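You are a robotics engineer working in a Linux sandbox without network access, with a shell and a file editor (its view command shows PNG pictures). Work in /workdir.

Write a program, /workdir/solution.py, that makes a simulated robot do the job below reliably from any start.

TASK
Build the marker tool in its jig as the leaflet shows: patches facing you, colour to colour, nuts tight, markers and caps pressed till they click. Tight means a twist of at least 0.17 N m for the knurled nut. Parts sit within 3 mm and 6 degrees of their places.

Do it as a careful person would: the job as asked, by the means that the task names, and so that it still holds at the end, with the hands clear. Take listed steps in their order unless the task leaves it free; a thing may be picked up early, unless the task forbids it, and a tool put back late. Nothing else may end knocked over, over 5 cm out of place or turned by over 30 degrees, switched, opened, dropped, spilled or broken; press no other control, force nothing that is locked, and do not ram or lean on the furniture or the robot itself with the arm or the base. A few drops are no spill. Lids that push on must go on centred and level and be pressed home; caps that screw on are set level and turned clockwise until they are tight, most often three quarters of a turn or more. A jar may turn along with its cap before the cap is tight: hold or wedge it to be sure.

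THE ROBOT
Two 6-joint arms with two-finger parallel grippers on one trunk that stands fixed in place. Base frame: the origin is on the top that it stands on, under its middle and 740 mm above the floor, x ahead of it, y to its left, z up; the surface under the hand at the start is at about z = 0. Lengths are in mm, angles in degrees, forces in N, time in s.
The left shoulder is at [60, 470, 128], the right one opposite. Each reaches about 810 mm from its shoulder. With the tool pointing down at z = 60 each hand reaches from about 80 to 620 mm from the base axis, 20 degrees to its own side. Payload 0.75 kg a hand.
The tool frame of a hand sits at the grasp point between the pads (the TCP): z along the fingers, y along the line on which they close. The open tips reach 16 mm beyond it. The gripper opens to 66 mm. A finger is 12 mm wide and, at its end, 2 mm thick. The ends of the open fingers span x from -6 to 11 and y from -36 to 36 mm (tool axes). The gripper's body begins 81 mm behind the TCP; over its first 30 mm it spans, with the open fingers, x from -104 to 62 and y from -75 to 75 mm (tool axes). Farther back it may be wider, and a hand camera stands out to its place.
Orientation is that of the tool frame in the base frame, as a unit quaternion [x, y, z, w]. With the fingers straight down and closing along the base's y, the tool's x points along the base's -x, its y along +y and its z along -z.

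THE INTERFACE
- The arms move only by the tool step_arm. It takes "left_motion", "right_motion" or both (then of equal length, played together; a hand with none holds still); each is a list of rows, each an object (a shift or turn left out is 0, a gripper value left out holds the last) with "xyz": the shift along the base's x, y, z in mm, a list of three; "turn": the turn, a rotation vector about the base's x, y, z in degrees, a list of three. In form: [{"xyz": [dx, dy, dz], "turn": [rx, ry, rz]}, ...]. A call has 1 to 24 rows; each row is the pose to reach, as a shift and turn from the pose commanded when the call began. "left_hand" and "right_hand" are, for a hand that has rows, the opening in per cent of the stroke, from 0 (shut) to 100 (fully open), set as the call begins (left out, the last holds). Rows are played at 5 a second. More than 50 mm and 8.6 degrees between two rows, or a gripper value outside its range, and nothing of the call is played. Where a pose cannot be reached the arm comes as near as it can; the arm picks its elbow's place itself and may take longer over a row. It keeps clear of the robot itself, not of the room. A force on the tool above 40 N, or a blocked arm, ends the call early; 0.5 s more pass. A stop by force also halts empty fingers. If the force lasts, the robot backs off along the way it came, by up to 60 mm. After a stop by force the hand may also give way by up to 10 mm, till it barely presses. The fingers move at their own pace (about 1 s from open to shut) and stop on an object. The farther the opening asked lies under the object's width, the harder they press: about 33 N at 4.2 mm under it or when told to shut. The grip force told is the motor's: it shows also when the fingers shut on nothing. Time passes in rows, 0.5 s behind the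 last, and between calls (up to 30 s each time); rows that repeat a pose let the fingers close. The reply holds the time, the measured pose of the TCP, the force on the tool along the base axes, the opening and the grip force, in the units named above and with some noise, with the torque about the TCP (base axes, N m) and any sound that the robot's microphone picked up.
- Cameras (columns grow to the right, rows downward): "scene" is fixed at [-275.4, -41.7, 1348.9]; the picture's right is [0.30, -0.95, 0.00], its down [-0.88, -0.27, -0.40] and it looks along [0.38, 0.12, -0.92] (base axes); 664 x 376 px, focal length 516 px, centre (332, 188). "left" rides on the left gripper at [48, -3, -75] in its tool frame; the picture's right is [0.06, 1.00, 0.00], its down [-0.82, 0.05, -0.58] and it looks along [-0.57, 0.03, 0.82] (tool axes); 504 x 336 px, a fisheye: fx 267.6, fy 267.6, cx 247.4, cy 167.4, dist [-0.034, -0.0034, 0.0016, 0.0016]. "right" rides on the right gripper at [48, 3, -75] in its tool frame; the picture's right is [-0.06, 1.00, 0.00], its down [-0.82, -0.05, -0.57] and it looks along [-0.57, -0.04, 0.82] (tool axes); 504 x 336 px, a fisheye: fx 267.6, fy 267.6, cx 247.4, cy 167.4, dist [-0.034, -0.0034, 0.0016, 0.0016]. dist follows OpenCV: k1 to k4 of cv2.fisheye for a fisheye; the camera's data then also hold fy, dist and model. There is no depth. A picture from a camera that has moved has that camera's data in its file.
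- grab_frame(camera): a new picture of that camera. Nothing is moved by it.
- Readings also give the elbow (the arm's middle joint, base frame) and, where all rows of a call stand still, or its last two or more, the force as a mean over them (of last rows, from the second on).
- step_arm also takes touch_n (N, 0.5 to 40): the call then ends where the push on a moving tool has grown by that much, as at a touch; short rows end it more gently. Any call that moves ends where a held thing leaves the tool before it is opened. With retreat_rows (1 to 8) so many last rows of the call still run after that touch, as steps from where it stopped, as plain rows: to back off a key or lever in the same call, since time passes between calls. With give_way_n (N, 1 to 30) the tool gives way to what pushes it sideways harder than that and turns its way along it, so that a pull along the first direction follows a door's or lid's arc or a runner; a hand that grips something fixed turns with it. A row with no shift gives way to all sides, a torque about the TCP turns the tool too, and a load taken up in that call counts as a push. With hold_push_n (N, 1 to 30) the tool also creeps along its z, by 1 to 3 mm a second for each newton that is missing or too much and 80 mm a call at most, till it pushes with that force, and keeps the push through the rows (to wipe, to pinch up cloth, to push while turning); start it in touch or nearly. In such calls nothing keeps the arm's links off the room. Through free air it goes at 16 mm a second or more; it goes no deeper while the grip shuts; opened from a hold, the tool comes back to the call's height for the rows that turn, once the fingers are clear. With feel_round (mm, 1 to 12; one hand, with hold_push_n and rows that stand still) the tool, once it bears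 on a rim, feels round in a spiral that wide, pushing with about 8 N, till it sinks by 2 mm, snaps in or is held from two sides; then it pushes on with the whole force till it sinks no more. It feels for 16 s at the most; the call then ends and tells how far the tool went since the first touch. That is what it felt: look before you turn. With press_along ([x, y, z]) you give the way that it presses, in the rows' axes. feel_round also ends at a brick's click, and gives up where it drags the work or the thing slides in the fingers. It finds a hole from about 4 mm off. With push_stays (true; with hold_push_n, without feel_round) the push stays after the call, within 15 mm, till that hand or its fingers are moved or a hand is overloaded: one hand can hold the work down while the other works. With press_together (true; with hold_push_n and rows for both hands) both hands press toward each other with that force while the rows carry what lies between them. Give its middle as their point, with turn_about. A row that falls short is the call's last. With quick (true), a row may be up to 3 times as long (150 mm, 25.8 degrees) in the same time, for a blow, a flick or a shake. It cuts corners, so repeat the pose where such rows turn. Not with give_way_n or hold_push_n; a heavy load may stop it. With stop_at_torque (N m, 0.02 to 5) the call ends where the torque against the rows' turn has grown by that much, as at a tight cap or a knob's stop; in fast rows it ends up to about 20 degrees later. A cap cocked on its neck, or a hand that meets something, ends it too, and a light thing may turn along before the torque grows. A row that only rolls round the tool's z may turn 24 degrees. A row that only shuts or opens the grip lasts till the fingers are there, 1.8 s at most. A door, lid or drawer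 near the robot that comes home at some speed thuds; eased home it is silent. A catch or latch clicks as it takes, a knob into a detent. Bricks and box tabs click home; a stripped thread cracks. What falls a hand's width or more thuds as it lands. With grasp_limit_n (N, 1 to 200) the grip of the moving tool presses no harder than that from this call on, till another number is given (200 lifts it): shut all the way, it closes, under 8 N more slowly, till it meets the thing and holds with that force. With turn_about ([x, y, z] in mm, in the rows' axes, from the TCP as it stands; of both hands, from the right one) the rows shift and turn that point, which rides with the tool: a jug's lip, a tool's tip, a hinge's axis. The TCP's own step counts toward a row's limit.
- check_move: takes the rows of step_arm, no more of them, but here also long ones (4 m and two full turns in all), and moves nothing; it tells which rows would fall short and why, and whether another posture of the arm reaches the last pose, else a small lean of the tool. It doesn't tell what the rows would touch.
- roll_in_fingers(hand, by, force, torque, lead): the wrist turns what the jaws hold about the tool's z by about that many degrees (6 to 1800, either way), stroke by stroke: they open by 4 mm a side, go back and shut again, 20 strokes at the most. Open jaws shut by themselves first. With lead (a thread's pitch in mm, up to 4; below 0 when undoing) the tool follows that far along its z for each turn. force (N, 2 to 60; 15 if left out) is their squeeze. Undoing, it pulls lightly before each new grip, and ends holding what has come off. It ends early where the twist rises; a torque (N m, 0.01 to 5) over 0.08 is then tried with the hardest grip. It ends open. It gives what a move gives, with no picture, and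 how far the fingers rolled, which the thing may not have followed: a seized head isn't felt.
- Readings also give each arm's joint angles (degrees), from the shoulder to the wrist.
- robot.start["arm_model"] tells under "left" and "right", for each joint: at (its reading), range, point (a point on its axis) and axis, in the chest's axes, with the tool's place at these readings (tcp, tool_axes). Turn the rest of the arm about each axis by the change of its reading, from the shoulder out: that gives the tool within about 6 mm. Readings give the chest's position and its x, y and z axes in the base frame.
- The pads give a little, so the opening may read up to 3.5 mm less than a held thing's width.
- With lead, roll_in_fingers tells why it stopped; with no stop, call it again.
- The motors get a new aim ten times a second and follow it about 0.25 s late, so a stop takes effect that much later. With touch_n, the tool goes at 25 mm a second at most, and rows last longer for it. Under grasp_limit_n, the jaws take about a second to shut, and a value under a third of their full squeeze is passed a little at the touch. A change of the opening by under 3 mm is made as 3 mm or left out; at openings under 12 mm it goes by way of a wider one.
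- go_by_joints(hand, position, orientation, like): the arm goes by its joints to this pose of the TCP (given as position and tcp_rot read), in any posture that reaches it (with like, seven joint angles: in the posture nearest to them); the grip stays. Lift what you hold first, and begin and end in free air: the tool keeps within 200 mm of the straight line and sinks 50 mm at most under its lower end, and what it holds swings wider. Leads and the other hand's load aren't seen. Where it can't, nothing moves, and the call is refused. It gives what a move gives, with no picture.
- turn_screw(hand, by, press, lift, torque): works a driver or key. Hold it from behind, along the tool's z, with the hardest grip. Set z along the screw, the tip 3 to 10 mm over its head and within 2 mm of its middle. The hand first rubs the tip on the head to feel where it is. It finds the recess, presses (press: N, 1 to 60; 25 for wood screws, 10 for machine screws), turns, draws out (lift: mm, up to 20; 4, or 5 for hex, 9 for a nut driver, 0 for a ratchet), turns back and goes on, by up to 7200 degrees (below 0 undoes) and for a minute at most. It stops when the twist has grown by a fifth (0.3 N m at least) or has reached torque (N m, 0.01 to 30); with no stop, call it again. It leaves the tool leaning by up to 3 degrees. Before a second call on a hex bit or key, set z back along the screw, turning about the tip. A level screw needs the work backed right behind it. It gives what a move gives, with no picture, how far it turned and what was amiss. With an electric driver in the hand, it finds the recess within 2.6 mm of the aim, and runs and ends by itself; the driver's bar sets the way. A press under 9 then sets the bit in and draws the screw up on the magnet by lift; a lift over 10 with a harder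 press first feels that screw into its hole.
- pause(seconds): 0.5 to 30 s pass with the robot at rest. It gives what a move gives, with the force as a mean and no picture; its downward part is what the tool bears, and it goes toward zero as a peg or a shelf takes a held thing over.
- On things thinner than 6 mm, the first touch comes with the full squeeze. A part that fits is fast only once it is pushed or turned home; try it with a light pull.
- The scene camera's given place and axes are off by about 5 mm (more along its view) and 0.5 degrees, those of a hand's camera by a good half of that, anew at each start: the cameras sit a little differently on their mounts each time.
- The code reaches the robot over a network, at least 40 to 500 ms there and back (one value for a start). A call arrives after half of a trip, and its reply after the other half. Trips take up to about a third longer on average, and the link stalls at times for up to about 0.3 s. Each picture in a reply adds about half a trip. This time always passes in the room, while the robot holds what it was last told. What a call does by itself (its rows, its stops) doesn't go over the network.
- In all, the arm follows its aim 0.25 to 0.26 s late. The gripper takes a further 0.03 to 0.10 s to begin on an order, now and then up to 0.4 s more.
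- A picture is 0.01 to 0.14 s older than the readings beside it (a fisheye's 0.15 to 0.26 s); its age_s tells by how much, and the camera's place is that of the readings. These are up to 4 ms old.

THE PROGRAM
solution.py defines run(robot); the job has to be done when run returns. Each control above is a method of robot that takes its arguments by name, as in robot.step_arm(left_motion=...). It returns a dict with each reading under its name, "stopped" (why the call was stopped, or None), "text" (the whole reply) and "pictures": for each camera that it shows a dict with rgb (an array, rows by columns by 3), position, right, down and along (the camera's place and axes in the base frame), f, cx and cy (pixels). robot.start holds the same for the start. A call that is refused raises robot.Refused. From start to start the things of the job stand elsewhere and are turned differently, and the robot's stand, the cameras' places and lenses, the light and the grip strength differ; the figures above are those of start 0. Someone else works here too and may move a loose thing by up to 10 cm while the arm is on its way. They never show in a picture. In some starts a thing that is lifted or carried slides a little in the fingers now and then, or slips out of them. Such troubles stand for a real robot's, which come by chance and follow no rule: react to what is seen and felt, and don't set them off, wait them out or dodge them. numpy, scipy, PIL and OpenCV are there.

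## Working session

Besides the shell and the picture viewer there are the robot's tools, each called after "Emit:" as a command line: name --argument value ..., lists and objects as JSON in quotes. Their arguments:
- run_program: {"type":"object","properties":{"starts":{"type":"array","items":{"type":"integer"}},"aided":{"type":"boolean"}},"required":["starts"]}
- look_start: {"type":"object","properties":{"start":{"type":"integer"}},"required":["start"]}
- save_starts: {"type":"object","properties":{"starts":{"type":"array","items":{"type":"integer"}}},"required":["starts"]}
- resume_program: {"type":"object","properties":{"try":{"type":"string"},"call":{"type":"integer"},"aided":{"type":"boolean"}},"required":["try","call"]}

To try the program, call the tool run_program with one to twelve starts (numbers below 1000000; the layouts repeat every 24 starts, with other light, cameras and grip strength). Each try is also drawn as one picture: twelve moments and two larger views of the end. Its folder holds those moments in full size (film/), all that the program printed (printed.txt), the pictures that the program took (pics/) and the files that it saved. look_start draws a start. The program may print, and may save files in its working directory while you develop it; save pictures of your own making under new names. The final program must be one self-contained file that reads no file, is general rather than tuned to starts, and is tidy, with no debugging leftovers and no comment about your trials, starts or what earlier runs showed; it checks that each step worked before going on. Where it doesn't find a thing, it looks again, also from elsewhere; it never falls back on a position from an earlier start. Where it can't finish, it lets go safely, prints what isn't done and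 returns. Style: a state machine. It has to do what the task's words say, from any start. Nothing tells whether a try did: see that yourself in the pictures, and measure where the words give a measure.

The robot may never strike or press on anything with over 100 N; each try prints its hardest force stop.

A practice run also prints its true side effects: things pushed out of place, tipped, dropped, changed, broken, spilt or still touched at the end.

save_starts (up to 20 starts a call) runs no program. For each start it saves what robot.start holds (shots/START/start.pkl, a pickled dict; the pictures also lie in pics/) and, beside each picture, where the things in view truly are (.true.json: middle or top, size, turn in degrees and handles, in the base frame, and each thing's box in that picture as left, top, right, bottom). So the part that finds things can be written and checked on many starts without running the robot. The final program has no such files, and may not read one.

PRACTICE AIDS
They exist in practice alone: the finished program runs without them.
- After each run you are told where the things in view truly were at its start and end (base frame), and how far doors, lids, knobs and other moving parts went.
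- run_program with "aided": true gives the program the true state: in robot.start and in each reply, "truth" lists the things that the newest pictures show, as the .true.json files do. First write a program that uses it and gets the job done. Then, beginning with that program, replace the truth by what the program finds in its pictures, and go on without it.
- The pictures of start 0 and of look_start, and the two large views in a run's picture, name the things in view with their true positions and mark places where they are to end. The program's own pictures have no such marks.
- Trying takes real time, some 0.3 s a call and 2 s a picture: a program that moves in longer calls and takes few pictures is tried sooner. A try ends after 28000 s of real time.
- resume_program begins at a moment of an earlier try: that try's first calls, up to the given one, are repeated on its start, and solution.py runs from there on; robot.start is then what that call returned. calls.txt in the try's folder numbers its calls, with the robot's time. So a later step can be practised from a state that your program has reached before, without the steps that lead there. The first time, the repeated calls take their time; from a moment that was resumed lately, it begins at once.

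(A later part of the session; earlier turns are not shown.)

```bash
cd /workdir && cat src/a_core.py src/b_arm.py
```

```text
import collections
import itertools
import math

import cv2
import numpy as np
from scipy.optimize import minimize
from scipy.spatial.transform import Rotation

cv2.setNumThreads(1)

# ------------------------------------------------------------------ geometry
# Lengths are in mm and angles in degrees; a pose is a 4 x 4 matrix.

EX, EY, EZ = np.eye(3)


class Trouble(Exception):
    """A step did not work out and may be tried again."""


def unit(v):
    v = np.asarray(v, float)
    return v / (np.linalg.norm(v, axis=-1, keepdims=True) + 1e-12)


def norm(v):
    return float(np.linalg.norm(v))


def wrap(angle, period=360.0):
    return (angle + period / 2) % period - period / 2


def heading(angle):
    return np.array([math.cos(math.radians(angle)), math.sin(math.radians(angle)), 0.0])


def azimuth(v):
    return math.degrees(math.atan2(v[1], v[0]))


def angle_between(a, b):
    return math.degrees(math.atan2(norm(np.cross(a, b)), float(np.dot(a, b))))


def turn(vector):
    """Rotation matrix of a rotation vector."""
    return cv2.Rodrigues(np.radians(np.asarray(vector, float)))[0]


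def turn_of(R):
    """Rotation vector of a rotation matrix."""
    return Rotation.from_matrix(R).as_rotvec(degrees=True)


def turn_onto(a, b):
    """The least rotation that takes direction a to direction b."""
    axis = np.cross(a, b)
    if norm(axis) < 1e-9:
        axis = np.cross(a, EX if abs(a[0]) < 0.9 else EY)
    return turn(unit(axis) * angle_between(a, b))


def pose(p=(0, 0, 0), R=None):
    T = np.eye(4)
    T[:3, 3] = p
    if R is not None:
        T[:3, :3] = R
    return T


def flat_pose(x, y, z=0.0, yaw=0.0):
    return pose((x, y, z), turn(EZ * yaw))


def inverse(T):
    return pose(-T[:3, :3].T @ T[:3, 3], T[:3, :3].T)


def place(T, points):
    return np.asarray(points, float) @ T[:3, :3].T + T[:3, 3]


def shifted(T, shift):
    return pose(T[:3, 3] + shift, T[:3, :3])


def twisted(T, twist, about=None):
    """T shifted by twist[:3] and turned by twist[3:] about a point."""
    about = T[:3, 3] if about is None else about
    R = turn(twist[3:])
    return pose(about + R @ (T[:3, 3] - about) + twist[:3], R @ T[:3, :3])


def twist_between(A, B):
    return np.r_[B[:3, 3] - A[:3, 3], turn_of(B[:3, :3] @ A[:3, :3].T)]


def yaw_of(T):
    return azimuth(T[:3, 0])


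def tool_turn(look, lean=0.0, toward=None):
    """Fingers down with the camera looking along a heading, then leant toward a heading."""
    toward = look if toward is None else toward
    down = np.c_[-heading(look), heading(look + 90), -EZ]
    return turn(-lean * heading(toward + 90)) @ down


# ---------------------------------------------------------------- kinematics

UPPER_ARM = np.array([60.0, 0.0, 300.0])
FOREARM, HAND = 300.0, 200.0
TOOL_AXES = np.array([[0, 0, 1.0], [0, 1, 0], [-1, 0, 0]])
JOINT_RANGE = np.array([[-175, 175], [-104, 70], [18, 178], [-175, 175], [-105, 126], [-175, 175.0]])


def about(axis, angle):
    c, s = math.cos(math.radians(angle)), math.sin(math.radians(angle))
    if axis == 0:
        return np.array([[1, 0, 0], [0, c, -s], [0, s, c]])
    if axis == 1:
        return np.array([[c, 0, s], [0, 1, 0], [-s, 0, c]])
    return np.array([[c, -s, 0], [s, c, 0], [0, 0, 1]])


class Linkage:
    """An arm's nominal kinematics, and the corrections that make them true.

    The corrections are six joint offsets, a shift and a turn of the camera on
    its mount (tool axes) and a shift of the arm's base.
    """

    def __init__(self, side):
        self.sign = -1.0 if side == "left" else 1.0
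        self.shoulder = np.array([60.0, -470.0 * self.sign, 127.8])
        along = np.array([0, 0, 1.0]) @ about(1, 35.0)
        self.mount = pose((48.0, 3.0 * self.sign, -75.0),
                          about(2, 3.5 * self.sign) @ np.c_[EY, np.cross(along, EY), along])
        self.fix = np.zeros(15)

    def chain(self, q):
        """The tool's pose, and a point on each joint's axis with its direction."""
        g = self.sign
        R1 = about(2, g * q[0])
        R2 = R1 @ about(1, q[1])
        R3 = R2 @ about(1, q[2] - 90)
        R4 = R3 @ about(0, g * q[3])
        R5 = R4 @ about(1, q[4])
        R6 = R5 @ about(0, g * q[5])
        elbow = self.shoulder + R2 @ UPPER_ARM
        wrist = elbow + R3[:, 0] * FOREARM
        points = np.array([self.shoulder, self.shoulder, elbow, wrist, wrist, wrist])
        axes = np.array([g * EZ, R1[:, 1], R1[:, 1], g * R3[:, 0], R4[:, 1], g * R5[:, 0]])
        return pose(wrist + R6[:, 0] * HAND, R6 @ TOOL_AXES), points, axes

    def nominal(self, q):
        return self.chain(q)[0]

    def jacobian(self, q, point):
        """Shift of a point and turn of the tool for a degree of each joint."""
        _, points, axes = self.chain(q)
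        return np.vstack([np.radians(np.cross(axes, point - points)).T, axes.T])

    def refine(self, q, T):
        """The joint angles next to q that give the nominal pose T."""
        for _ in range(2):
            now = self.nominal(q)
            J = self.jacobian(q, now[:3, 3])
            q = q + np.linalg.solve(J.T @ J + 1e-3 * np.eye(6), J.T @ twist_between(now, T))
        return q

    def tool(self, q):
        return shifted(self.nominal(q + self.fix[:6]), self.fix[12:])

    def true_mount(self):
        return twisted(self.mount, self.fix[6:12])

    def camera(self, q):
        return self.tool(q) @ self.true_mount()

    def camera_jacobian(self, q):
        """Twist of the camera about its own place for each correction."""
        tool = self.tool(q)
        J = np.zeros((6, 15))
        J[:, :6] = self.jacobian(q + self.fix[:6], (tool @ self.true_mount())[:3, 3] - self.fix[12:])
        J[:3, 6:9] = J[3:, 9:12] = tool[:3, :3]
        J[:3, 12:] = np.eye(3)
        return J

    def solutions(self, T, margin=3.0):
        """All joint readings within range at which the tool truly has the pose T."""
        g, upper = self.sign, norm(UPPER_ARM)
        w = T[:3, 3] - self.fix[12:] - T[:3, 2] * HAND - self.shoulder
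        d, flat = norm(w), math.hypot(w[0], w[1])
        if not 40 < d < upper + FOREARM - 0.5:
            return []
        crook = math.degrees(math.atan2(UPPER_ARM[0], UPPER_ARM[2]))
        rise = math.atan2(w[2], flat) + math.acos((upper ** 2 + d * d - FOREARM ** 2) / (2 * upper * d))
        q2 = 90 - math.degrees(rise) - crook
        q3 = 180 + crook - math.degrees(math.acos((upper ** 2 + FOREARM ** 2 - d * d) / (2 * upper * FOREARM)))
        M = (about(2, azimuth(w)) @ about(1, q2 + q3 - 90)).T @ T[:3, :3] @ TOOL_AXES.T
        q5 = math.degrees(math.acos(min(1.0, max(-1.0, M[0, 0]))))
        q4, q6 = azimuth((-M[2, 0], M[1, 0])), azimuth((M[0, 2], M[0, 1]))
        found = []
        for a, b, c in ((q4, q5, q6), (q4 + 180, -q5, q6 + 180)):
            q = np.array([g * azimuth(w), q2, q3, wrap(g * a), b, wrap(g * c)]) - self.fix[:6]
            if np.all(q > JOINT_RANGE[:, 0] + margin) and np.all(q < JOINT_RANGE[:, 1] - margin):
                found.append(q)
        return found

    def solve(self, T, near, margin=1.0):
        found = self.solutions(T, margin)
        return min(found, key=lambda q: norm(q - near)) if found else None


# -------------------------------------------------------------------- motion

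# How far each joint trails its aim: an offset, its sag for 100 mm of its load's lever, its friction, and
# the friction's growth with that lever. The values are refined as the arm moves.
LAG = np.array([[0, 0, 0.17, 0], [0.1, -0.36, 0.22, 0.21], [0.1, -0.18, 0.2, 0.09],
                [0, 0, 0.12, 0], [-0.05, -0.15, 0.22, 0], [0, 0, 0.2, 0]])
LAG_SPREAD = np.array([[0.1, 0, 0.08, 0], [0.15, 0.15, 0.1, 0.08], [0.15, 0.07, 0.1, 0.04],
                       [0.1, 0.2, 0.07, 0], [0.1, 0.2, 0.08, 0.1], [0.1, 0, 0.08, 0]])
GIVE = np.array([0.3, 0.3, 0.13, 0.3, 0.15, 3.5])  # degrees for each N m
BEARING = 13.0  # N upward, more than the joints' friction feigns
SCATTER = 0.08  # degrees by which a joint that is driven is apt to miss


def least_step(J, miss):
    """The joint step that best takes away a miss. It drives few joints, since each that is driven scatters."""
    options = []
    for driven in itertools.product((0, 1), repeat=6):
        A = J * driven
        step = np.linalg.solve(A.T @ A + 1e-4 * np.eye(6), A.T @ miss)
        options.append((norm(miss - A @ step) ** 2 + norm(SCATTER * A) ** 2, step))
    return min(options, key=lambda option: option[0])[1]


class Arm(Linkage):
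    """Moves one arm in true coordinates, making up for its joints' friction."""

    def __init__(self, cell, side):
        super().__init__(side)
        self.cell, self.side = cell, side
        self.lag_model, self.lag_doubt = LAG.copy(), np.array([np.diag(spread ** 2) for spread in LAG_SPREAD])
        self.way = np.zeros(6)
        self.reading_bias, self.cast = [], np.zeros(2, np.float32)
        self.q = self.width = self.force = self.torque = self.read = None
        self.take(cell.robot.start)
        self.aim = self.aim_q = self.astray = None
        self.forget_aim()
        self.opening, self.load, self.hold = 100.0, None, None

    def take(self, reply):
        get = lambda name: reply[f"{self.side}_{name}"]
        self.read = pose(get("position"), Rotation.from_quat(get("tcp_rot")).as_matrix())
        self.q = self.refine(np.delete(np.array(get("joint angles"), float), 2), self.read)
        self.width = get("width")
        self.force = np.array(reply.get(f"{self.side}_mean force", get("force")))
        self.torque = np.array(get("ft_torque"))

    @property
    def T(self):
        return self.tool(self.q)

    def forget_aim(self):
        """After a stop or a push the robot aims somewhere near the pose that it measures."""
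        self.aim, self.aim_q, self.astray = self.read, self.q.copy(), True

    def renew_aim(self):
        """Gives the robot a known aim again, where the arm stands in free air."""
        q = self.q + self.lag(self.q, 0)
        T = self.nominal(q)
        try:
            reply = self.cell.call("go_by_joints", hand=self.side, position=T[:3, 3].tolist(),
                                   orientation=Rotation.from_matrix(T[:3, :3]).as_quat().tolist(),
                                   like=np.insert(q, 2, 0).tolist())
        except self.cell.robot.Refused:
            return
        if reply["stopped"]:
            self.forget_aim()
        else:
            self.aim, self.aim_q, self.astray = T, q, False

    def rows(self, poses):
        twists = [twist_between(self.aim, T) for T in poses]
        return [{"xyz": t[:3].tolist(), "turn": t[3:].tolist()} for t in twists]

    def play(self, aims, width=None, **options):
        """Commands joint aims as they are, row by row. Returns the last reply."""
        if width is not None:
            self.opening = float(np.clip(width / 0.66, 0, 100))
            options[f"{self.side}_hand"] = self.opening
        reply = None
        for first in range(0, len(aims), 24):
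            part = aims[first:first + 24]
            poses = [self.nominal(q) for q in part]
            reply = self.cell.call("step_arm", **{f"{self.side}_motion": self.rows(poses)}, **options)
            if reply["stopped"] or "out of reach" in reply["text"]:
                self.forget_aim()
                reply["stopped"] = reply["stopped"] or "out of reach"
                break
            self.aim, self.aim_q = poses[-1], part[-1]
        return reply

    def subdivide(self, aims, speed):
        """Joint aims with rows put in so that no step is longer than speed allows."""
        out, last = [], self.aim_q
        for q in aims:
            fine = [self.nominal(last + (q - last) * t) for t in np.linspace(0, 1, 5)]
            steps = [twist_between(a, b) for a, b in zip(fine, fine[1:])]
            need = 4 * max(max(norm(s[:3]) / speed, norm(s[3:]) / 7.6) for s in steps)
            count = max(1, math.ceil(max(need, np.abs(q - last).max() / 12)))
            out += [last + (q - last) * (i + 1) / count for i in range(count)]
            last = q
        return out

    def lag_terms(self, q, way):
        T, points, axes = self.chain(q)
        masses = ((points[2], 0.2 * (np.arange(6) < 2)), (points[3], 0.2), (points[3] + 100 * T[:3, 2], 0.6))
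        lever = sum(share * (np.cross(EZ, at - points) * axes).sum(1) for at, share in masses) / 100
        return np.c_[np.ones(6), lever, way * np.ones(6), way * np.abs(lever)]

    def lag(self, q, way):
        """How far the aims lie from joints that turn up (1) or down (-1), or rest free of friction (0)."""
        return (self.lag_terms(q, way) * self.lag_model).sum(1)

    def lead(self, path):
        """The aims that bring the joints along a path in spite of their friction."""
        aims, last = [], self.q
        for q in path:
            moving = np.abs(q - last) > 0.04
            self.way = np.where(moving, np.sign(q - last), self.way)
            last = np.where(moving, q, last)
            aims.append(last + self.lag(q, self.way * moving))
        return aims

    def follow(self, path, speed=42.0, rest=1, free=True):
        """Goes through joint readings. In free air it learns how far the joints trail."""
        before = self.q if len(path) < 2 else path[-2]
        aims = self.subdivide(self.lead(path), speed)
        reply = self.play(aims + aims[-1:] * rest)
        if not free:
            return
        if reply["stopped"]:
            raise Trouble(f"the {self.side} arm was stopped: {reply['stopped']}")
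        if rest and norm(self.miss(self.tool(path[-1]))) > 30:
            self.forget_aim()
            raise Trouble(f"the {self.side} arm did not get where it was sent")
        if self.astray:
            self.renew_aim()
        elif rest:
            self.learn(np.abs(path[-1] - before) > 0.08)

    def learn(self, driven):
        """Takes note of how far the joints that were driven now trail."""
        terms, surprise = self.lag_terms(self.q, self.way), self.aim_q - self.q - self.lag(self.q, self.way)
        for j in np.flatnonzero(driven):
            doubt = self.lag_doubt[j]
            doubt[0, 0] += 0.04 ** 2 + 0.1 * min(max(abs(surprise[j]) - 0.3, 0), 0.5) ** 2
            gain = doubt @ terms[j] / (terms[j] @ doubt @ terms[j] + 0.15 ** 2)
            self.lag_model[j] += gain * np.clip(surprise[j], -0.8, 0.8)
            doubt -= np.outer(gain, terms[j] @ doubt)

    def line(self, T, start=None, step=20.0):
        """Joint readings along the straight line to T, or None where there are none."""
        q = self.q if start is None else start
        first = self.tool(q)
        twist = twist_between(first, T)
        count = max(1, math.ceil(max(norm(twist[:3]) / step, norm(twist[3:]) / 6)))
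        path = []
        for i in range(count):
            new = self.solve(twisted(first, twist * (i + 1) / count), q)
            if new is None or np.abs(new - q).max() > 45:
                return None
            path.append(new)
            q = new
        return path

    def move(self, T, speed=30.0, **options):
        path = self.line(T, step=0.8 * speed)
        if path is None:
            raise Trouble(f"the {self.side} arm has no straight way")
        self.follow(path, speed + 14, **options)

    def miss(self, T, point=(0, 0, 0)):
        """How far a point of the tool is from where it would be with the tool at T."""
        return place(T, point) - place(self.T, point)

    def settle(self, T, point=(0, 0, 0), side=0.5, height=1.0, tries=6, yaw=1.5):
        """Corrects the pose until the tool's point is within the given bounds, or rises off what it bears on."""
        bounds = np.array([side, side, height, 1.2, 1.2, yaw])
        for _ in range(tries):
            if self.force[2] > BEARING:
                T = shifted(T, (height + 0.3 - self.miss(T, point)[2]) * EZ)
            miss = np.r_[self.miss(T, point), twist_between(self.T, T)[3:]] / bounds
            if max(norm(miss[:2]), *np.abs(miss[2:])) < 1:
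                return
            self.follow([self.q + least_step(self.jacobian(self.q, place(self.read, point)) / bounds[:, None], miss)])

    def swing(self, point, rise):
        """The joint step that raises a point of the tool by the shoulder alone."""
        return rise / self.jacobian(self.q, place(self.read, point))[2, 1] * (np.arange(6) == 1)

    def bend(self, force, point):
        """How far the joints' aims have to lie beyond a touch for the tool to press with a force at a point."""
        return GIVE * (np.degrees(self.jacobian(self.q, point)[:3]).T @ force) / 1000

    def grip(self, width, rows=1, **options):
        """Works the fingers with the joints aimed at the middle of their friction, where they don't creep."""
        self.play([self.q + self.lag(self.q, 0)] * rows, width, **options)
```

```bash
cd /workdir && cat src/h_find.py
```

```text
# ------------------------------------------------------------ finding things

BENCH = (0.0, 620.0, -290.0, 660.0)


class Chart:
    """A grid over a part of the bench, onto which the views are laid at a chosen height."""

    def __init__(self, views, bounds=BENCH, step=2.0):
        self.views, self.step = views, step
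        self.xy = np.stack(np.meshgrid(np.arange(*bounds[:2], step), np.arange(*bounds[2:], step), indexing="ij"), -1)
        self.fields = {}

    def points(self, z):
        return np.dstack([self.xy, z + np.zeros(self.xy.shape[:2])])

    def laid(self, z, others=()):
        """For each view, its pixel under each cell, and how much it counts there."""
        points = self.points(z)
        for view in self.views:
            weight = np.clip((560 - np.linalg.norm(points - view.eye, axis=-1)) / 260, 0, 1)
            uv = np.zeros(self.xy.shape, np.float32)
            uv[weight > 0], seen = in_sight(view, points[weight > 0], others)
            weight[weight > 0] *= seen
            yield view, uv, weight.astype(np.float32)

    def edges(self, z):
        """The edges at a height, as vectors of twice their direction."""
        if z not in self.fields:
            total, count = 0.0, 0.7
            for view, uv, weight in self.laid(z):
                image = np.log(cv2.GaussianBlur(sample(view.rgb, uv).astype(np.float32), (0, 0), 0.7) + 12)
                gx, gy = (cv2.Sobel(image, -1, *order) / 8 for order in ((0, 1), (1, 0)))
                field = np.dstack([(gx * gx - gy * gy).sum(2), 2 * (gx * gy).sum(2)])
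                weight = cv2.erode(weight, np.ones((5, 5)))
                total += field * (weight / (np.hypot(field[..., 0], field[..., 1]) + 0.004))[..., None]
                count += weight
            self.fields[z] = cv2.GaussianBlur(total / count[..., None], (0, 0), 0.8)
        return self.fields[z]

    def peaks(self, score, count, apart):
        """The cells of the best scores that lie some way apart."""
        score, found = score.copy(), []
        for _ in range(count):
            cell = np.unravel_index(score.argmax(), score.shape)
            found.append(cell)
            score[np.linalg.norm(self.xy - self.xy[cell], axis=-1) < apart] = -np.inf
        return found

    def likely_poses(self, shape, base, levels, yaws, count=3):
        """Upright poses at which a shape's level edges best match those of the chart."""
        half, scores = int(shape.radius / self.step + norm(shape.middle[:2]) / self.step) + 2, []
        for yaw in yaws:
            score = 0.0
            for level in levels:
                edges = shape.edges[(np.abs(shape.edges[:, 2] - level) < 0.1) & (np.abs(shape.edges[:, 5]) < 0.1)]
                at = np.rint(edges[:, :3] @ about(2, yaw).T / self.step).astype(int) + half
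                twice = 2 * (np.arctan2(edges[:, 4], edges[:, 3]) + math.radians(yaw + 90))
                for k, part in enumerate((np.cos(twice), np.sin(twice))):
                    kernel = np.zeros((2 * half + 1,) * 2, np.float32)
                    np.add.at(kernel, (at[:, 0], at[:, 1]), part)
                    score += cv2.filter2D(self.edges(base + level)[..., k], -1, kernel, borderType=cv2.BORDER_CONSTANT)
            scores.append(score)
        best = np.argmax(scores, axis=0)
        return [flat_pose(*self.xy[c], base, yaws[best[c]]) for c in self.peaks(np.max(scores, axis=0), count, 25)]


def nearest_views(views, point, count=7, others=()):
    """The closest views that have a point in sight."""
    around = point + np.array([(0, 0, 0), (25, 0, 0), (-25, 0, 0), (0, 25, 0), (0, -25, 0)])
    seeing = [v for v in views if norm(v.eye - point) < 520 and in_sight(v, around, others)[1].sum() > 1]
    return sorted(seeing, key=lambda v: norm(v.eye - point))[:count]


LEVELS = {"jig": (10, 84.5), "marker rack": (8.5, 40.5), "plate rack": (8,), "housing": (80,), "plate": (10,)}


def find_big(kind, chart, others, bases=(0.0,), yaws=range(0, 360, 4)):
    """The best pose of an upright thing with straight edges, and the share of its edges found."""
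    shape, fits = SHAPES[kind], []
    for base in bases:
        for T in chart.likely_poses(shape, base, LEVELS[kind], yaws):
            views = nearest_views(chart.views, place(T, shape.middle))
            for turned in (T, T @ flat_pose(0, 0, 0, 180)) if kind in ("housing", "plate rack") else (T,):
                turned = shifted(turned, place(T, shape.middle) - place(turned, shape.middle))
                fits.append(fit_edges(shape, turned, views, (4, 4, 4, 1, 1, 3), others))
    return max(fits, key=lambda fit: fit[1])


# Colours are log(R / G), log(B / G), counted from a neutral grey.
HUES = {"orange": (0.64, -0.77), "purple": (0.44, 0.9), "teal": (-1.0, 0.05)}
MAT_COLOUR = np.array([-0.18, 0.15])


def chroma(view):
    if "chroma" not in view.cache:
        light = np.log(cv2.GaussianBlur(view.rgb.astype(np.float32), (0, 0), 0.8) + 3)
        view.cache["chroma"] = light[..., ::2] - light[..., 1:2]
    return view.cache["chroma"] - view.arm.cast


def balance_colours(arm, views):
    """Takes a camera's colour cast from the mat, which fills most of the bench."""
    points, arm.cast = Chart([], (80, 460, -200, 560), 12).points(0).reshape(-1, 3), np.zeros(2, np.float32)
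    seen = [sample(chroma(v), uv[ok]) for v in views if v.arm is arm for uv, ok in [in_sight(v, points)]]
    arm.cast = (np.median(np.vstack(seen), axis=0) - MAT_COLOUR).astype(np.float32)


def evidence(view, colour):
    """From 0 to 1, how much each pixel looks like a colour or, with none, like a spring's thin wire."""
    if ("evidence", colour) not in view.cache:
        if colour:
            a, b = HUES[colour]
            along, off = chroma(view) @ np.float32((a, b)), np.abs(chroma(view) @ np.float32((-b, a)))
            value = (along - 1.1 * np.maximum(off - 0.08, 0) - 0.22) / 0.2
        else:
            smooth = cv2.GaussianBlur(view.rgb, (0, 0), 0.8).astype(np.float32)
            plain = cv2.GaussianBlur(cv2.medianBlur(view.rgb, 9), (0, 0), 0.8).astype(np.float32)
            fine = cv2.GaussianBlur(np.linalg.norm(smooth - plain, axis=2), (0, 0), 0.8)
            value = np.maximum(fine / np.median(fine[open_mask(view) > 0]) - 1.3, 0) / 4
            value = cv2.morphologyEx(value, cv2.MORPH_CLOSE, cv2.getStructuringElement(cv2.MORPH_ELLIPSE, (5, 5)))
        view.cache["evidence", colour] = np.clip(value, 0, 1 if colour else 9).astype(np.float32)
    return view.cache["evidence", colour]


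def own_evidence(view, thing, colour):
    """A mask of the pixels where a known thing itself shows a colour or fine lines."""
    mask = np.zeros(view.rgb.shape[:2], np.uint8)
    if thing.kind == "housing" or thing.kind in ROUND and colour in (None, thing.colour):
        points = patch(BORES[COLOURS.index(colour)])[:, :3] if colour and thing.kind == "housing" else thing.shape.rims
        hull = cv2.convexHull(view.project(place(thing.T, points)).astype(np.int32))
        cv2.polylines(cv2.fillConvexPoly(mask, hull, 1), [hull], True, 1, 5)
    elif colour is None:
        for u, v in edge_samples(view, thing.shape, thing.T, spacing=2)[1]:
            cv2.circle(mask, (round(u), round(v)), 3, 1, -1)
    return mask > 0


def unexplained(view, colour, others):
    """The pixels where the known things give no evidence of their own."""
    mask = open_mask(view) > 0
    for thing in others:
        if thing.kind in SHAPES and angle_between(thing.middle - view.eye, view.T[:3, 2]) < 85:
            key = "own", thing.kind, thing.T.tobytes(), colour
            if key not in view.cache:
                view.cache[key] = np.nonzero(own_evidence(view, thing, colour))
            mask[view.cache[key]] = False
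    return mask.astype(np.float32)


BORE_RINGS = np.array([ring(z, 8)[::3, :3] for z in (0, 30)])


class Blob:
    """The evidence for a small part round one place, against which its outline is tried."""

    def __init__(self, views, colour, others, point, size):
        self.layers = []
        for view in views:
            far = norm(point - view.eye)
            grid = np.stack(np.meshgrid(np.arange(0, 504, 4), np.arange(0, 336, 4)), -1) + 1.5
            off = np.linalg.norm(grid - view.project(point), axis=-1)
            near = off < 1.3 * size * view.f / far + 6
            seen = near.astype(np.float32)
            seen[near] = in_sight(view, view.eye + view.rays(grid[near]) * (far - 16), others)[1]
            seen = (cv2.resize(seen, view.rgb.shape[1::-1]) > 0.7) * unexplained(view, colour, others)
            value = evidence(view, colour)
            if colour is None:
                core = cv2.resize((off < 11 * view.f / far).astype(np.float32), view.rgb.shape[1::-1]) * seen > 0.5
                value = np.minimum(value / max(np.percentile(value[core], 40), 0.5), 1) if core.any() else value
            both = np.dstack([((2.6 if colour else 2) * value - 1) * seen, seen]) * (far / view.f) ** 2
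            self.layers.append((view, np.cumsum(both, axis=1, dtype=np.float32)))

    def score(self, shape, T):
        hollow = self.measure(place(T, BORE_RINGS), True) if shape.clear else (0, 0)
        return self.measure(place(T, shape.rims))[0] - hollow[0]

    def measure(self, points, through=False):
        """The evidence inside the points' outline (or through two rings), less that against, and the area seen."""
        total = np.zeros(2)
        for view, sums in self.layers:
            uv = view.project(points).astype(np.float32)
            if through:
                area, uv = cv2.intersectConvexConvex(*map(cv2.convexHull, uv))
                if area < 4:
                    continue
            hull = cv2.convexHull(uv)[:, 0]
            hull = np.vstack([hull, hull[:1]])
            run = np.r_[0, np.cumsum(np.hypot(*np.diff(hull, axis=0).T))]
            at = np.linspace(0, run[-1], 161)
            u, v = np.interp(at, run, hull[:, 0]), np.interp(at, run, hull[:, 1])
            total += (v[2::2] - v[:-2:2]) @ sample(sums, np.c_[np.clip(u[1::2] - 0.5, 0, 503), v[1::2]])
        return total

    def climb(self, shape, T, moves, scales=(3, 1.5, 0.7)):
        """Moves a pose by the given twists while its score grows."""
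        best = self.score(shape, T)
        for scale in scales:
            for _ in range(5):
                before = best
                for move in np.vstack([moves, -moves]):
                    new = twisted(T, scale * move, place(T, shape.middle))
                    score = self.score(shape, new)
                    if score > best:
                        T, best = new, score
                if best == before:
                    break
        return T, best

    def contrast(self, shape, T):
        """How much more evidence there is inside the outline than round it, from 0 to about 1."""
        points = place(T, shape.rims)
        middle = place(T, shape.middle)
        inner, outer = self.measure(points), self.measure(points + 9 * unit(points - middle))
        around = (outer[0] - inner[0] - 50) / (outer[1] - inner[1] + 100)
        if shape.clear:
            inner -= self.measure(place(T, BORE_RINGS), True)
        return (min(inner[0] / (inner[1] + 100), 1) - around) / 2


def support(things, xy):
    """The height of what a small part would rest on."""
    points = np.concatenate([xy, np.full(np.shape(xy)[:-1] + (1,), 4.0)], -1)
    height = np.zeros(points.shape[:-1])
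    for thing in things:
        if thing.kind in ("jig", "marker rack", "plate rack"):
            height = np.where(thing.distance(points) < 1, thing.shape.boxes[0, 2, 1], height)
    return height


def is_lying(T):
    return abs(T[2, 2]) < 0.7


def lying_pose(shape, point, yaw):
    """A round part lying on a point with its z axis along a heading."""
    R = np.c_[-EZ, heading(yaw + 90), heading(yaw)]
    return pose(point + EZ * shape.rounds[:, 4].max() - R @ shape.middle, R)


SLIDES, SPIN = np.eye(6)[:2], np.eye(6)[5:] * 3


def refit(thing, views, others, slack=3.0):
    """A resting part's pose as the views show it, and how sure it is that it is there (above 0.4: it is)."""
    shape, T, lying = thing.shape, thing.T, is_lying(thing.T)
    under = support(others, (thing.middle + np.outer((-1, 0, 1), thing.axis) * (shape.radius + 4))[:, :2])
    level = thing.kind in ROUND and (not lying or np.ptp(under) == 0 and thing.kind != "nut")
    if level and lying:
        T = lying_pose(shape, np.r_[thing.middle[:2], under[1]], azimuth(thing.axis))
    if thing.kind == "spring":
        blob = Blob(views, None, others, thing.middle, 45)
        T, _ = blob.climb(shape, T, np.vstack([SLIDES, SPIN]) if lying else SLIDES, (2, 1, 0.4))
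        return T, blob.contrast(shape, T)
    tilt, rise = 0.5 if level else 4.0, 0.25 if thing.kind == "nut" else 0.7
    T, share = fit_edges(shape, T, views, (slack, slack, rise, tilt, tilt, slack), others, (6, 4, 3, 2, 1.5, 1, 1))
    if thing.kind == "nut":
        return T, min(share * 1.3, nut_likeness(T, views, others))
    return T, min(share * 1.3, 1.5 * colour_shown(thing, T, views, others) if thing.colour else 1)


def held_part(view, thing, hold, point):
    """A thing's pose in the hand, where it may have slid down or turned about a point, and how sure that is."""
    if thing.kind == "spring":
        return held_spring(view, hold)

    def fit(slid, spread, reaches):
        T = shifted(view.tool @ hold, -slid * EZ)
        return fit_edges(thing.shape, T, [view], spread, (), reaches, view.tool[:3, :3], point)

    def merit(fit):
        shift = place(fit[0], point) - place(view.tool @ hold, point)
        turn = angle_between(fit[0][:3, 2], (view.tool @ hold)[:3, 2])
        return fit[1] + 0.08 * (fit is fits[0]) - 0.015 * norm(shift[:2]) - 0.04 * max(shift[2], 0) - 0.014 * turn

    fits = [fit(0, (0.4, 0.4, 0.5, 1, 0.6, 1), (4, 3, 2, 1.5, 1, 1))]
    fits += [fit(slid, (1.5, 0.4, 1.5, 1, turn, 1), (8, 5, 3, 2, 1.5, 1, 1)) for slid in (0, 4, 9) for turn in (0.6, 4)]
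    T, share = max(fits, key=merit)
    return inverse(view.tool) @ T, share


def held_spring(view, hold):
    """Shifts a helix sideways onto the wire, which is warmer in colour than what lies behind it."""
    rgb, wire = cv2.GaussianBlur(view.rgb.astype(np.float32), (0, 0), 0.9), spring_wire()
    red, blue = np.exp(-view.arm.cast)
    warmth = rgb @ np.float32((red, 0.15, -blue)) / (cv2.GaussianBlur(rgb[..., 1], (0, 0), 8) + 10)
    moved = lambda x: hold @ pose((x[0], x[1], 0))

    def misfit(x):
        uv, seen = in_sight(view, place(view.tool @ moved(x), wire @ about(2, 20 * x[2])))
        aside = 1.8 * unit(np.gradient(uv, axis=0)[:, ::-1] * (1, -1))
        ridge = np.array([2, -1, -1]) @ sample(warmth, [uv, uv + aside, uv - aside])
        return 0.025 * norm(x[:2]) ** 2 - 30 * (np.clip(ridge, -0.12, 0.12) * seen).mean()

    starts = sorted(np.array(list(itertools.product(np.arange(-1.5, 2, 0.5), (0,), range(18)))), key=misfit)
    simplex = np.vstack([np.zeros(3), 0.4 * np.eye(3)])
    best = min((minimize(misfit, x, method="Nelder-Mead", options={"initial_simplex": x + simplex, "maxfev": 100})
                for x in starts[:4]), key=lambda fit: fit.fun)
    return moved(best.x), -best.fun


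def anchor_pose(thing, T, views, others):
    """The pose of a thing that takes a part, from views along one line that have it near T.

    A marker's tip has play, and shows so nearly from the side that its distance can't be told from its height.
    """
    axes, tip = about(2, azimuth(thing.middle - views[-1].eye)), thing.kind == "marker"
    if tip:
        spread, shifts = (0.3, 1.5, 2.5), itertools.product((0,), (0, -2.2, 2.2), (0, 3.5))
    else:
        spread, shifts = (0.7, 0.7, 0.5), [np.zeros(3)] + [1.5 * heading(a) for a in range(0, 360, 60)]
    fits = [fit_edges(thing.shape, shifted(T, axes @ shift), views, (*spread, 0.1, 0.1, 0.2), others, axes=axes)
            for shift in shifts]
    found, share = max(fits, key=lambda fit: fit[1] - 0.015 * norm((fit[0][:3, 3] - T[:3, 3]) @ axes / spread) ** 2)
    print("  anchor", (found[:3, 3] - T[:3, 3]) @ axes, round(share, 2))  # DEV
    if tip:
        found[2, 3] = T[2, 3]
    return found if share > 0.2 else T


def seated_pose(thing, views, others):
    """The pose of a part that is in its place or stands proud of it, and the share of its edges found."""
    spread = (0.5, 0.5, 3, 0.4, 0.4, 0.4) if thing.kind in ROUND else (2, 2, 3, 2, 2, 2)
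    fits = [fit_edges(thing.shape, shifted(thing.T, up * EZ), views, spread, others, (6, 4, 3, 2, 1.5, 1, 1))
            for up in (0, 5, 10, 16)]
    return max(fits, key=lambda fit: fit[1] + 0.05 * (fit is fits[0]))


def glints_in(mouth, view):
    """Whether a spring's wire shows in the mouth of a bore."""
    uv, seen = in_sight(view, place(mouth, np.vstack([ring(0, r)[:, :3] for r in np.linspace(1, 8, 6)])))
    return seen.mean() > 0.6 and np.percentile(sample(evidence(view, None), uv[seen]), 95) > 1.2


def best_reading(views, kinds, colour, others, point):
    """The part, standing or lying, that best explains the views round a point, and how sure that is."""
    if "nut" in kinds:
        return fallen_nut(views, others, point)
    blob, tried = Blob(views, colour, others, point + 12 * EZ, 70), []
    for kind in kinds:
        shape = SHAPES[kind]
        lying = [lying_pose(shape, point, yaw) for yaw in range(0, 180 if len(shape.rounds) == 1 else 360, 15)]
        for T, moves in ((pose(point), SLIDES), (max(lying, key=lambda T: blob.score(shape, T)), [*SLIDES, *SPIN])):
            T, score = blob.climb(shape, T, np.array(moves), (4, 2, 1))
            tried.append([Thing(kind, shape, T, colour), blob.contrast(shape, T), score])
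    most = max(score for _, _, score in tried)
    for reading in tried:
        if colour and reading[1] > 0.4 and reading[2] > 0.6 * most:
            reading[0].T, reading[1] = refit(reading[0], views, others)
        elif colour:
            reading[1] = 0.0
    return max(tried, key=lambda reading: max(reading[1], 0) * reading[2])[:2]


def find_blobs(chart, kinds, colour, others, count):
    """Things of some kinds where a colour, or wire, stands out; each with its contrast, the best first."""
    floor = support(others, chart.xy)
    total, weights = 0.0, 0.0
    for view, uv, weight in chart.laid(floor + 10, others):
        weight = weight * sample(unexplained(view, colour, others), uv, cv2.INTER_NEAREST)
        spread = lambda image: cv2.GaussianBlur(image, (0, 0), (3 if colour else 5) / chart.step)
        total = total + spread(sample(np.minimum(evidence(view, colour), 1), uv) * weight)
        weights = weights + spread(weight)
    score = total / (weights + 0.5) * (np.min([t.distance(chart.points(floor + 10)) for t in others], axis=0) > 4)
    found = []
    for cell in chart.peaks(score, count, 20):
        point = np.r_[chart.xy[cell], floor[cell]]
        if score[cell] > 0.2 and all(thing.distance(point + 10 * EZ) > 6 for thing, _ in found):
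            thing, contrast = best_reading(nearest_views(chart.views, point + 10 * EZ, 6, others), kinds, colour, others, point)
            if all(norm(thing.middle - other.middle) > 14 for other, _ in found):
                found.append((thing, contrast))
    return sorted(found, key=lambda reading: -reading[1])


def nut_likeness(T, views, others):
    """Near 1 where the views show a grey disc with a dark hole in it."""
    values = []
    for view in views:
        facing = unit(view.eye - T[:3, 3]) @ T[:3, 2]
        z, r = (16, 7.5) if facing > 0 else (0, 5.5)
        uv, seen = in_sight(view, place(T, np.vstack([ring(z, 1.2)[:, :3], ring(z, r)[::4, :3]])), others)
        if seen.all() and abs(facing) > 0.3:
            light, tint = sample(view.rgb, uv).mean(1), np.median(sample(chroma(view), uv[12:]), axis=0)
            hole = np.clip(3 * (1 - np.percentile(light[:12], 25) / np.percentile(light[12:], 20)), 0, 1)
            values.append(hole * (is_lying(T) or norm(tint) < 0.15))
    return sum(values) / (len(values) + 0.3)


def fallen_nut(views, others, point):
    """The nut, on its edge or upside down, that best explains the views round a point, and how sure that is."""
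    shape = SHAPES["nut"]
    poses = [lying_pose(shape, point, yaw) for yaw in range(0, 360, 20)] + [pose(point + 16 * EZ, about(0, 180))]
    T, _ = max((fit_edges(shape, T, views, (5, 5, 0.5, 1, 1, 8), others, (8, 6, 4, 3, 2, 1)) for T in poses), key=lambda fit: fit[1])
    nut = Thing("nut", shape, T)
    nut.T, sure = refit(nut, views, others)
    return nut, sure


def find_nuts(chart, others):
    """Nuts standing on the bench or on a base, each with how likely it is, the best first."""
    shape, found = SHAPES["nut"], []
    for base in (0.0, 10.0):
        for T in chart.likely_poses(shape, base, (16,), (0,), 12):
            if abs(support(others, T[:2, 3]) - base) < 3 and min(t.distance(place(T, (0, 0, 12))) for t in others) > 4:
                views = nearest_views(chart.views, T[:3, 3], 6, others)
                T, share = fit_edges(shape, T, views, (3, 3, 1.5, 0.1, 0.1, 0.1), others, (3, 2, 1.5, 1))
                found.append((Thing("nut", shape, T), nut_likeness(T, views, others) * min(share / 0.4, 1)))
    return sorted(found, key=lambda reading: -reading[1])


def patches_match(T, views, others):
    """How well the housing's patches show where they would be at the pose T."""
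    points, total = place(T, [(x, -17.5, 64) for x in BORES]), 0.0
    for view in views:
        uv, seen = in_sight(view, points, [*others, Thing("housing", SHAPES["housing"], T)], -0.3)
        total += seen @ [2 * sample(evidence(view, colour), at[None])[0] - 1 for colour, at in zip(COLOURS, uv)]
    return total


def find_leaflet(bench, points, views, others):
    """The leaflet leans back behind the jig; its print gives most of the scene's points."""
    points = place(inverse(bench), points)
    x, y, z = points[(points[:, 0] > 200) & (points[:, 2] > 5) & (np.abs(points[:, 1]) < 240)].T
    A, usual = np.c_[np.ones(len(x)), y, z], np.array([248, 0, 0.58])
    plane, firm = usual, np.diag([0.01, 400, 25])
    for scale in (20, 10, 5, 3, 2, 2):
        weighted = A.T / (1 + ((x - A @ plane) / scale) ** 2) ** 2
        plane = np.linalg.solve(weighted @ A + firm, weighted @ x + firm @ usual)
    R = about(2, -math.degrees(math.atan(plane[1]))) @ about(1, math.degrees(math.atan(plane[2])))
    sheet, T = Shape([(0, 1, -210, 210, 0, 297)]), bench @ pose((plane[0], 0, 0), R)
    views = sorted(views, key=lambda view: -len(edge_samples(view, sheet, T)[0]))[:6]
    T, _ = max((fit_edges(sheet, T @ pose((0, side, 0)), views, (1, 8, 4, 0.3, 0.3, 0.3), others, (5, 3, 1.5), T[:3, :3])
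                for side in range(-40, 41, 10)), key=lambda fit: fit[1])
    return Thing("leaflet", Shape([(0, 160, -216, 216, 0, 305), (-12, 0, -216, 216, -14, 8)]), T)


def open_end_lead(thing, views, others):
    """Above 0 where the hole of a cap or plunger shows, dark in a lighter rim, at the end at which its pose has it."""
    lead = 0.0
    for view in views:
        T, _ = refit(thing, [view], others)
        eye = place(inverse(T), view.eye)
        on_top = eye[2] > thing.shape.middle[2]
        end = on_top * thing.shape.rounds[:, 3].max() * EZ
        facing, up = unit(eye - end)[2] * (1 if on_top else -1), unit(eye * (1, 1, 0))
        face = place(T, end + np.arange(-1, 1.1)[:, None, None] * up + np.arange(-7, 7.1, 0.2)[:, None] * np.cross(EZ, up))
        uv, seen = in_sight(view, face.reshape(-1, 3), others)
        if facing > 0.2 and seen.all():
            light = np.log(sample(cv2.GaussianBlur(view.rgb, (0, 0), 0.6), uv).max(1) + 3.0).reshape(face.shape[:2])
            rim = np.maximum(light[:, :13], light[:, -13:]).min()
            hollow = min(rim - np.percentile(light[:, 15:-15], 15) - 0.36, 0.5)
            lead += facing * (hollow if on_top != (thing.kind == "cap") else -hollow)
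    return lead


def end_for_end(thing):
    return thing.T @ twisted(pose(), np.r_[0, 0, 0, 180, 0, 0], thing.shape.middle)


def colour_shown(thing, T, views, others):
    """The share of a round part's coloured body that shows its colour, were it at the pose T."""
    z0, z1, r = max(thing.shape.rounds[:, 2:], key=lambda step: step[1] - step[0])
    points, total, count = np.linspace(z0 + 4, z1 - 4, 12)[:, None] * EZ, 0.0, 0.2
    for view in nearest_views(views, place(T, points[-1]), 6, others):
        toward = unit(place(inverse(T), view.eye) - points[-1]) * (1, 1, 0)
        uv, seen = in_sight(view, place(T, points + 0.8 * r * unit(toward)), others, 3.0)
        total += toward @ toward * sample(evidence(view, thing.colour), uv[seen]).sum()
        count += toward @ toward * seen.sum()
    return total / count
```

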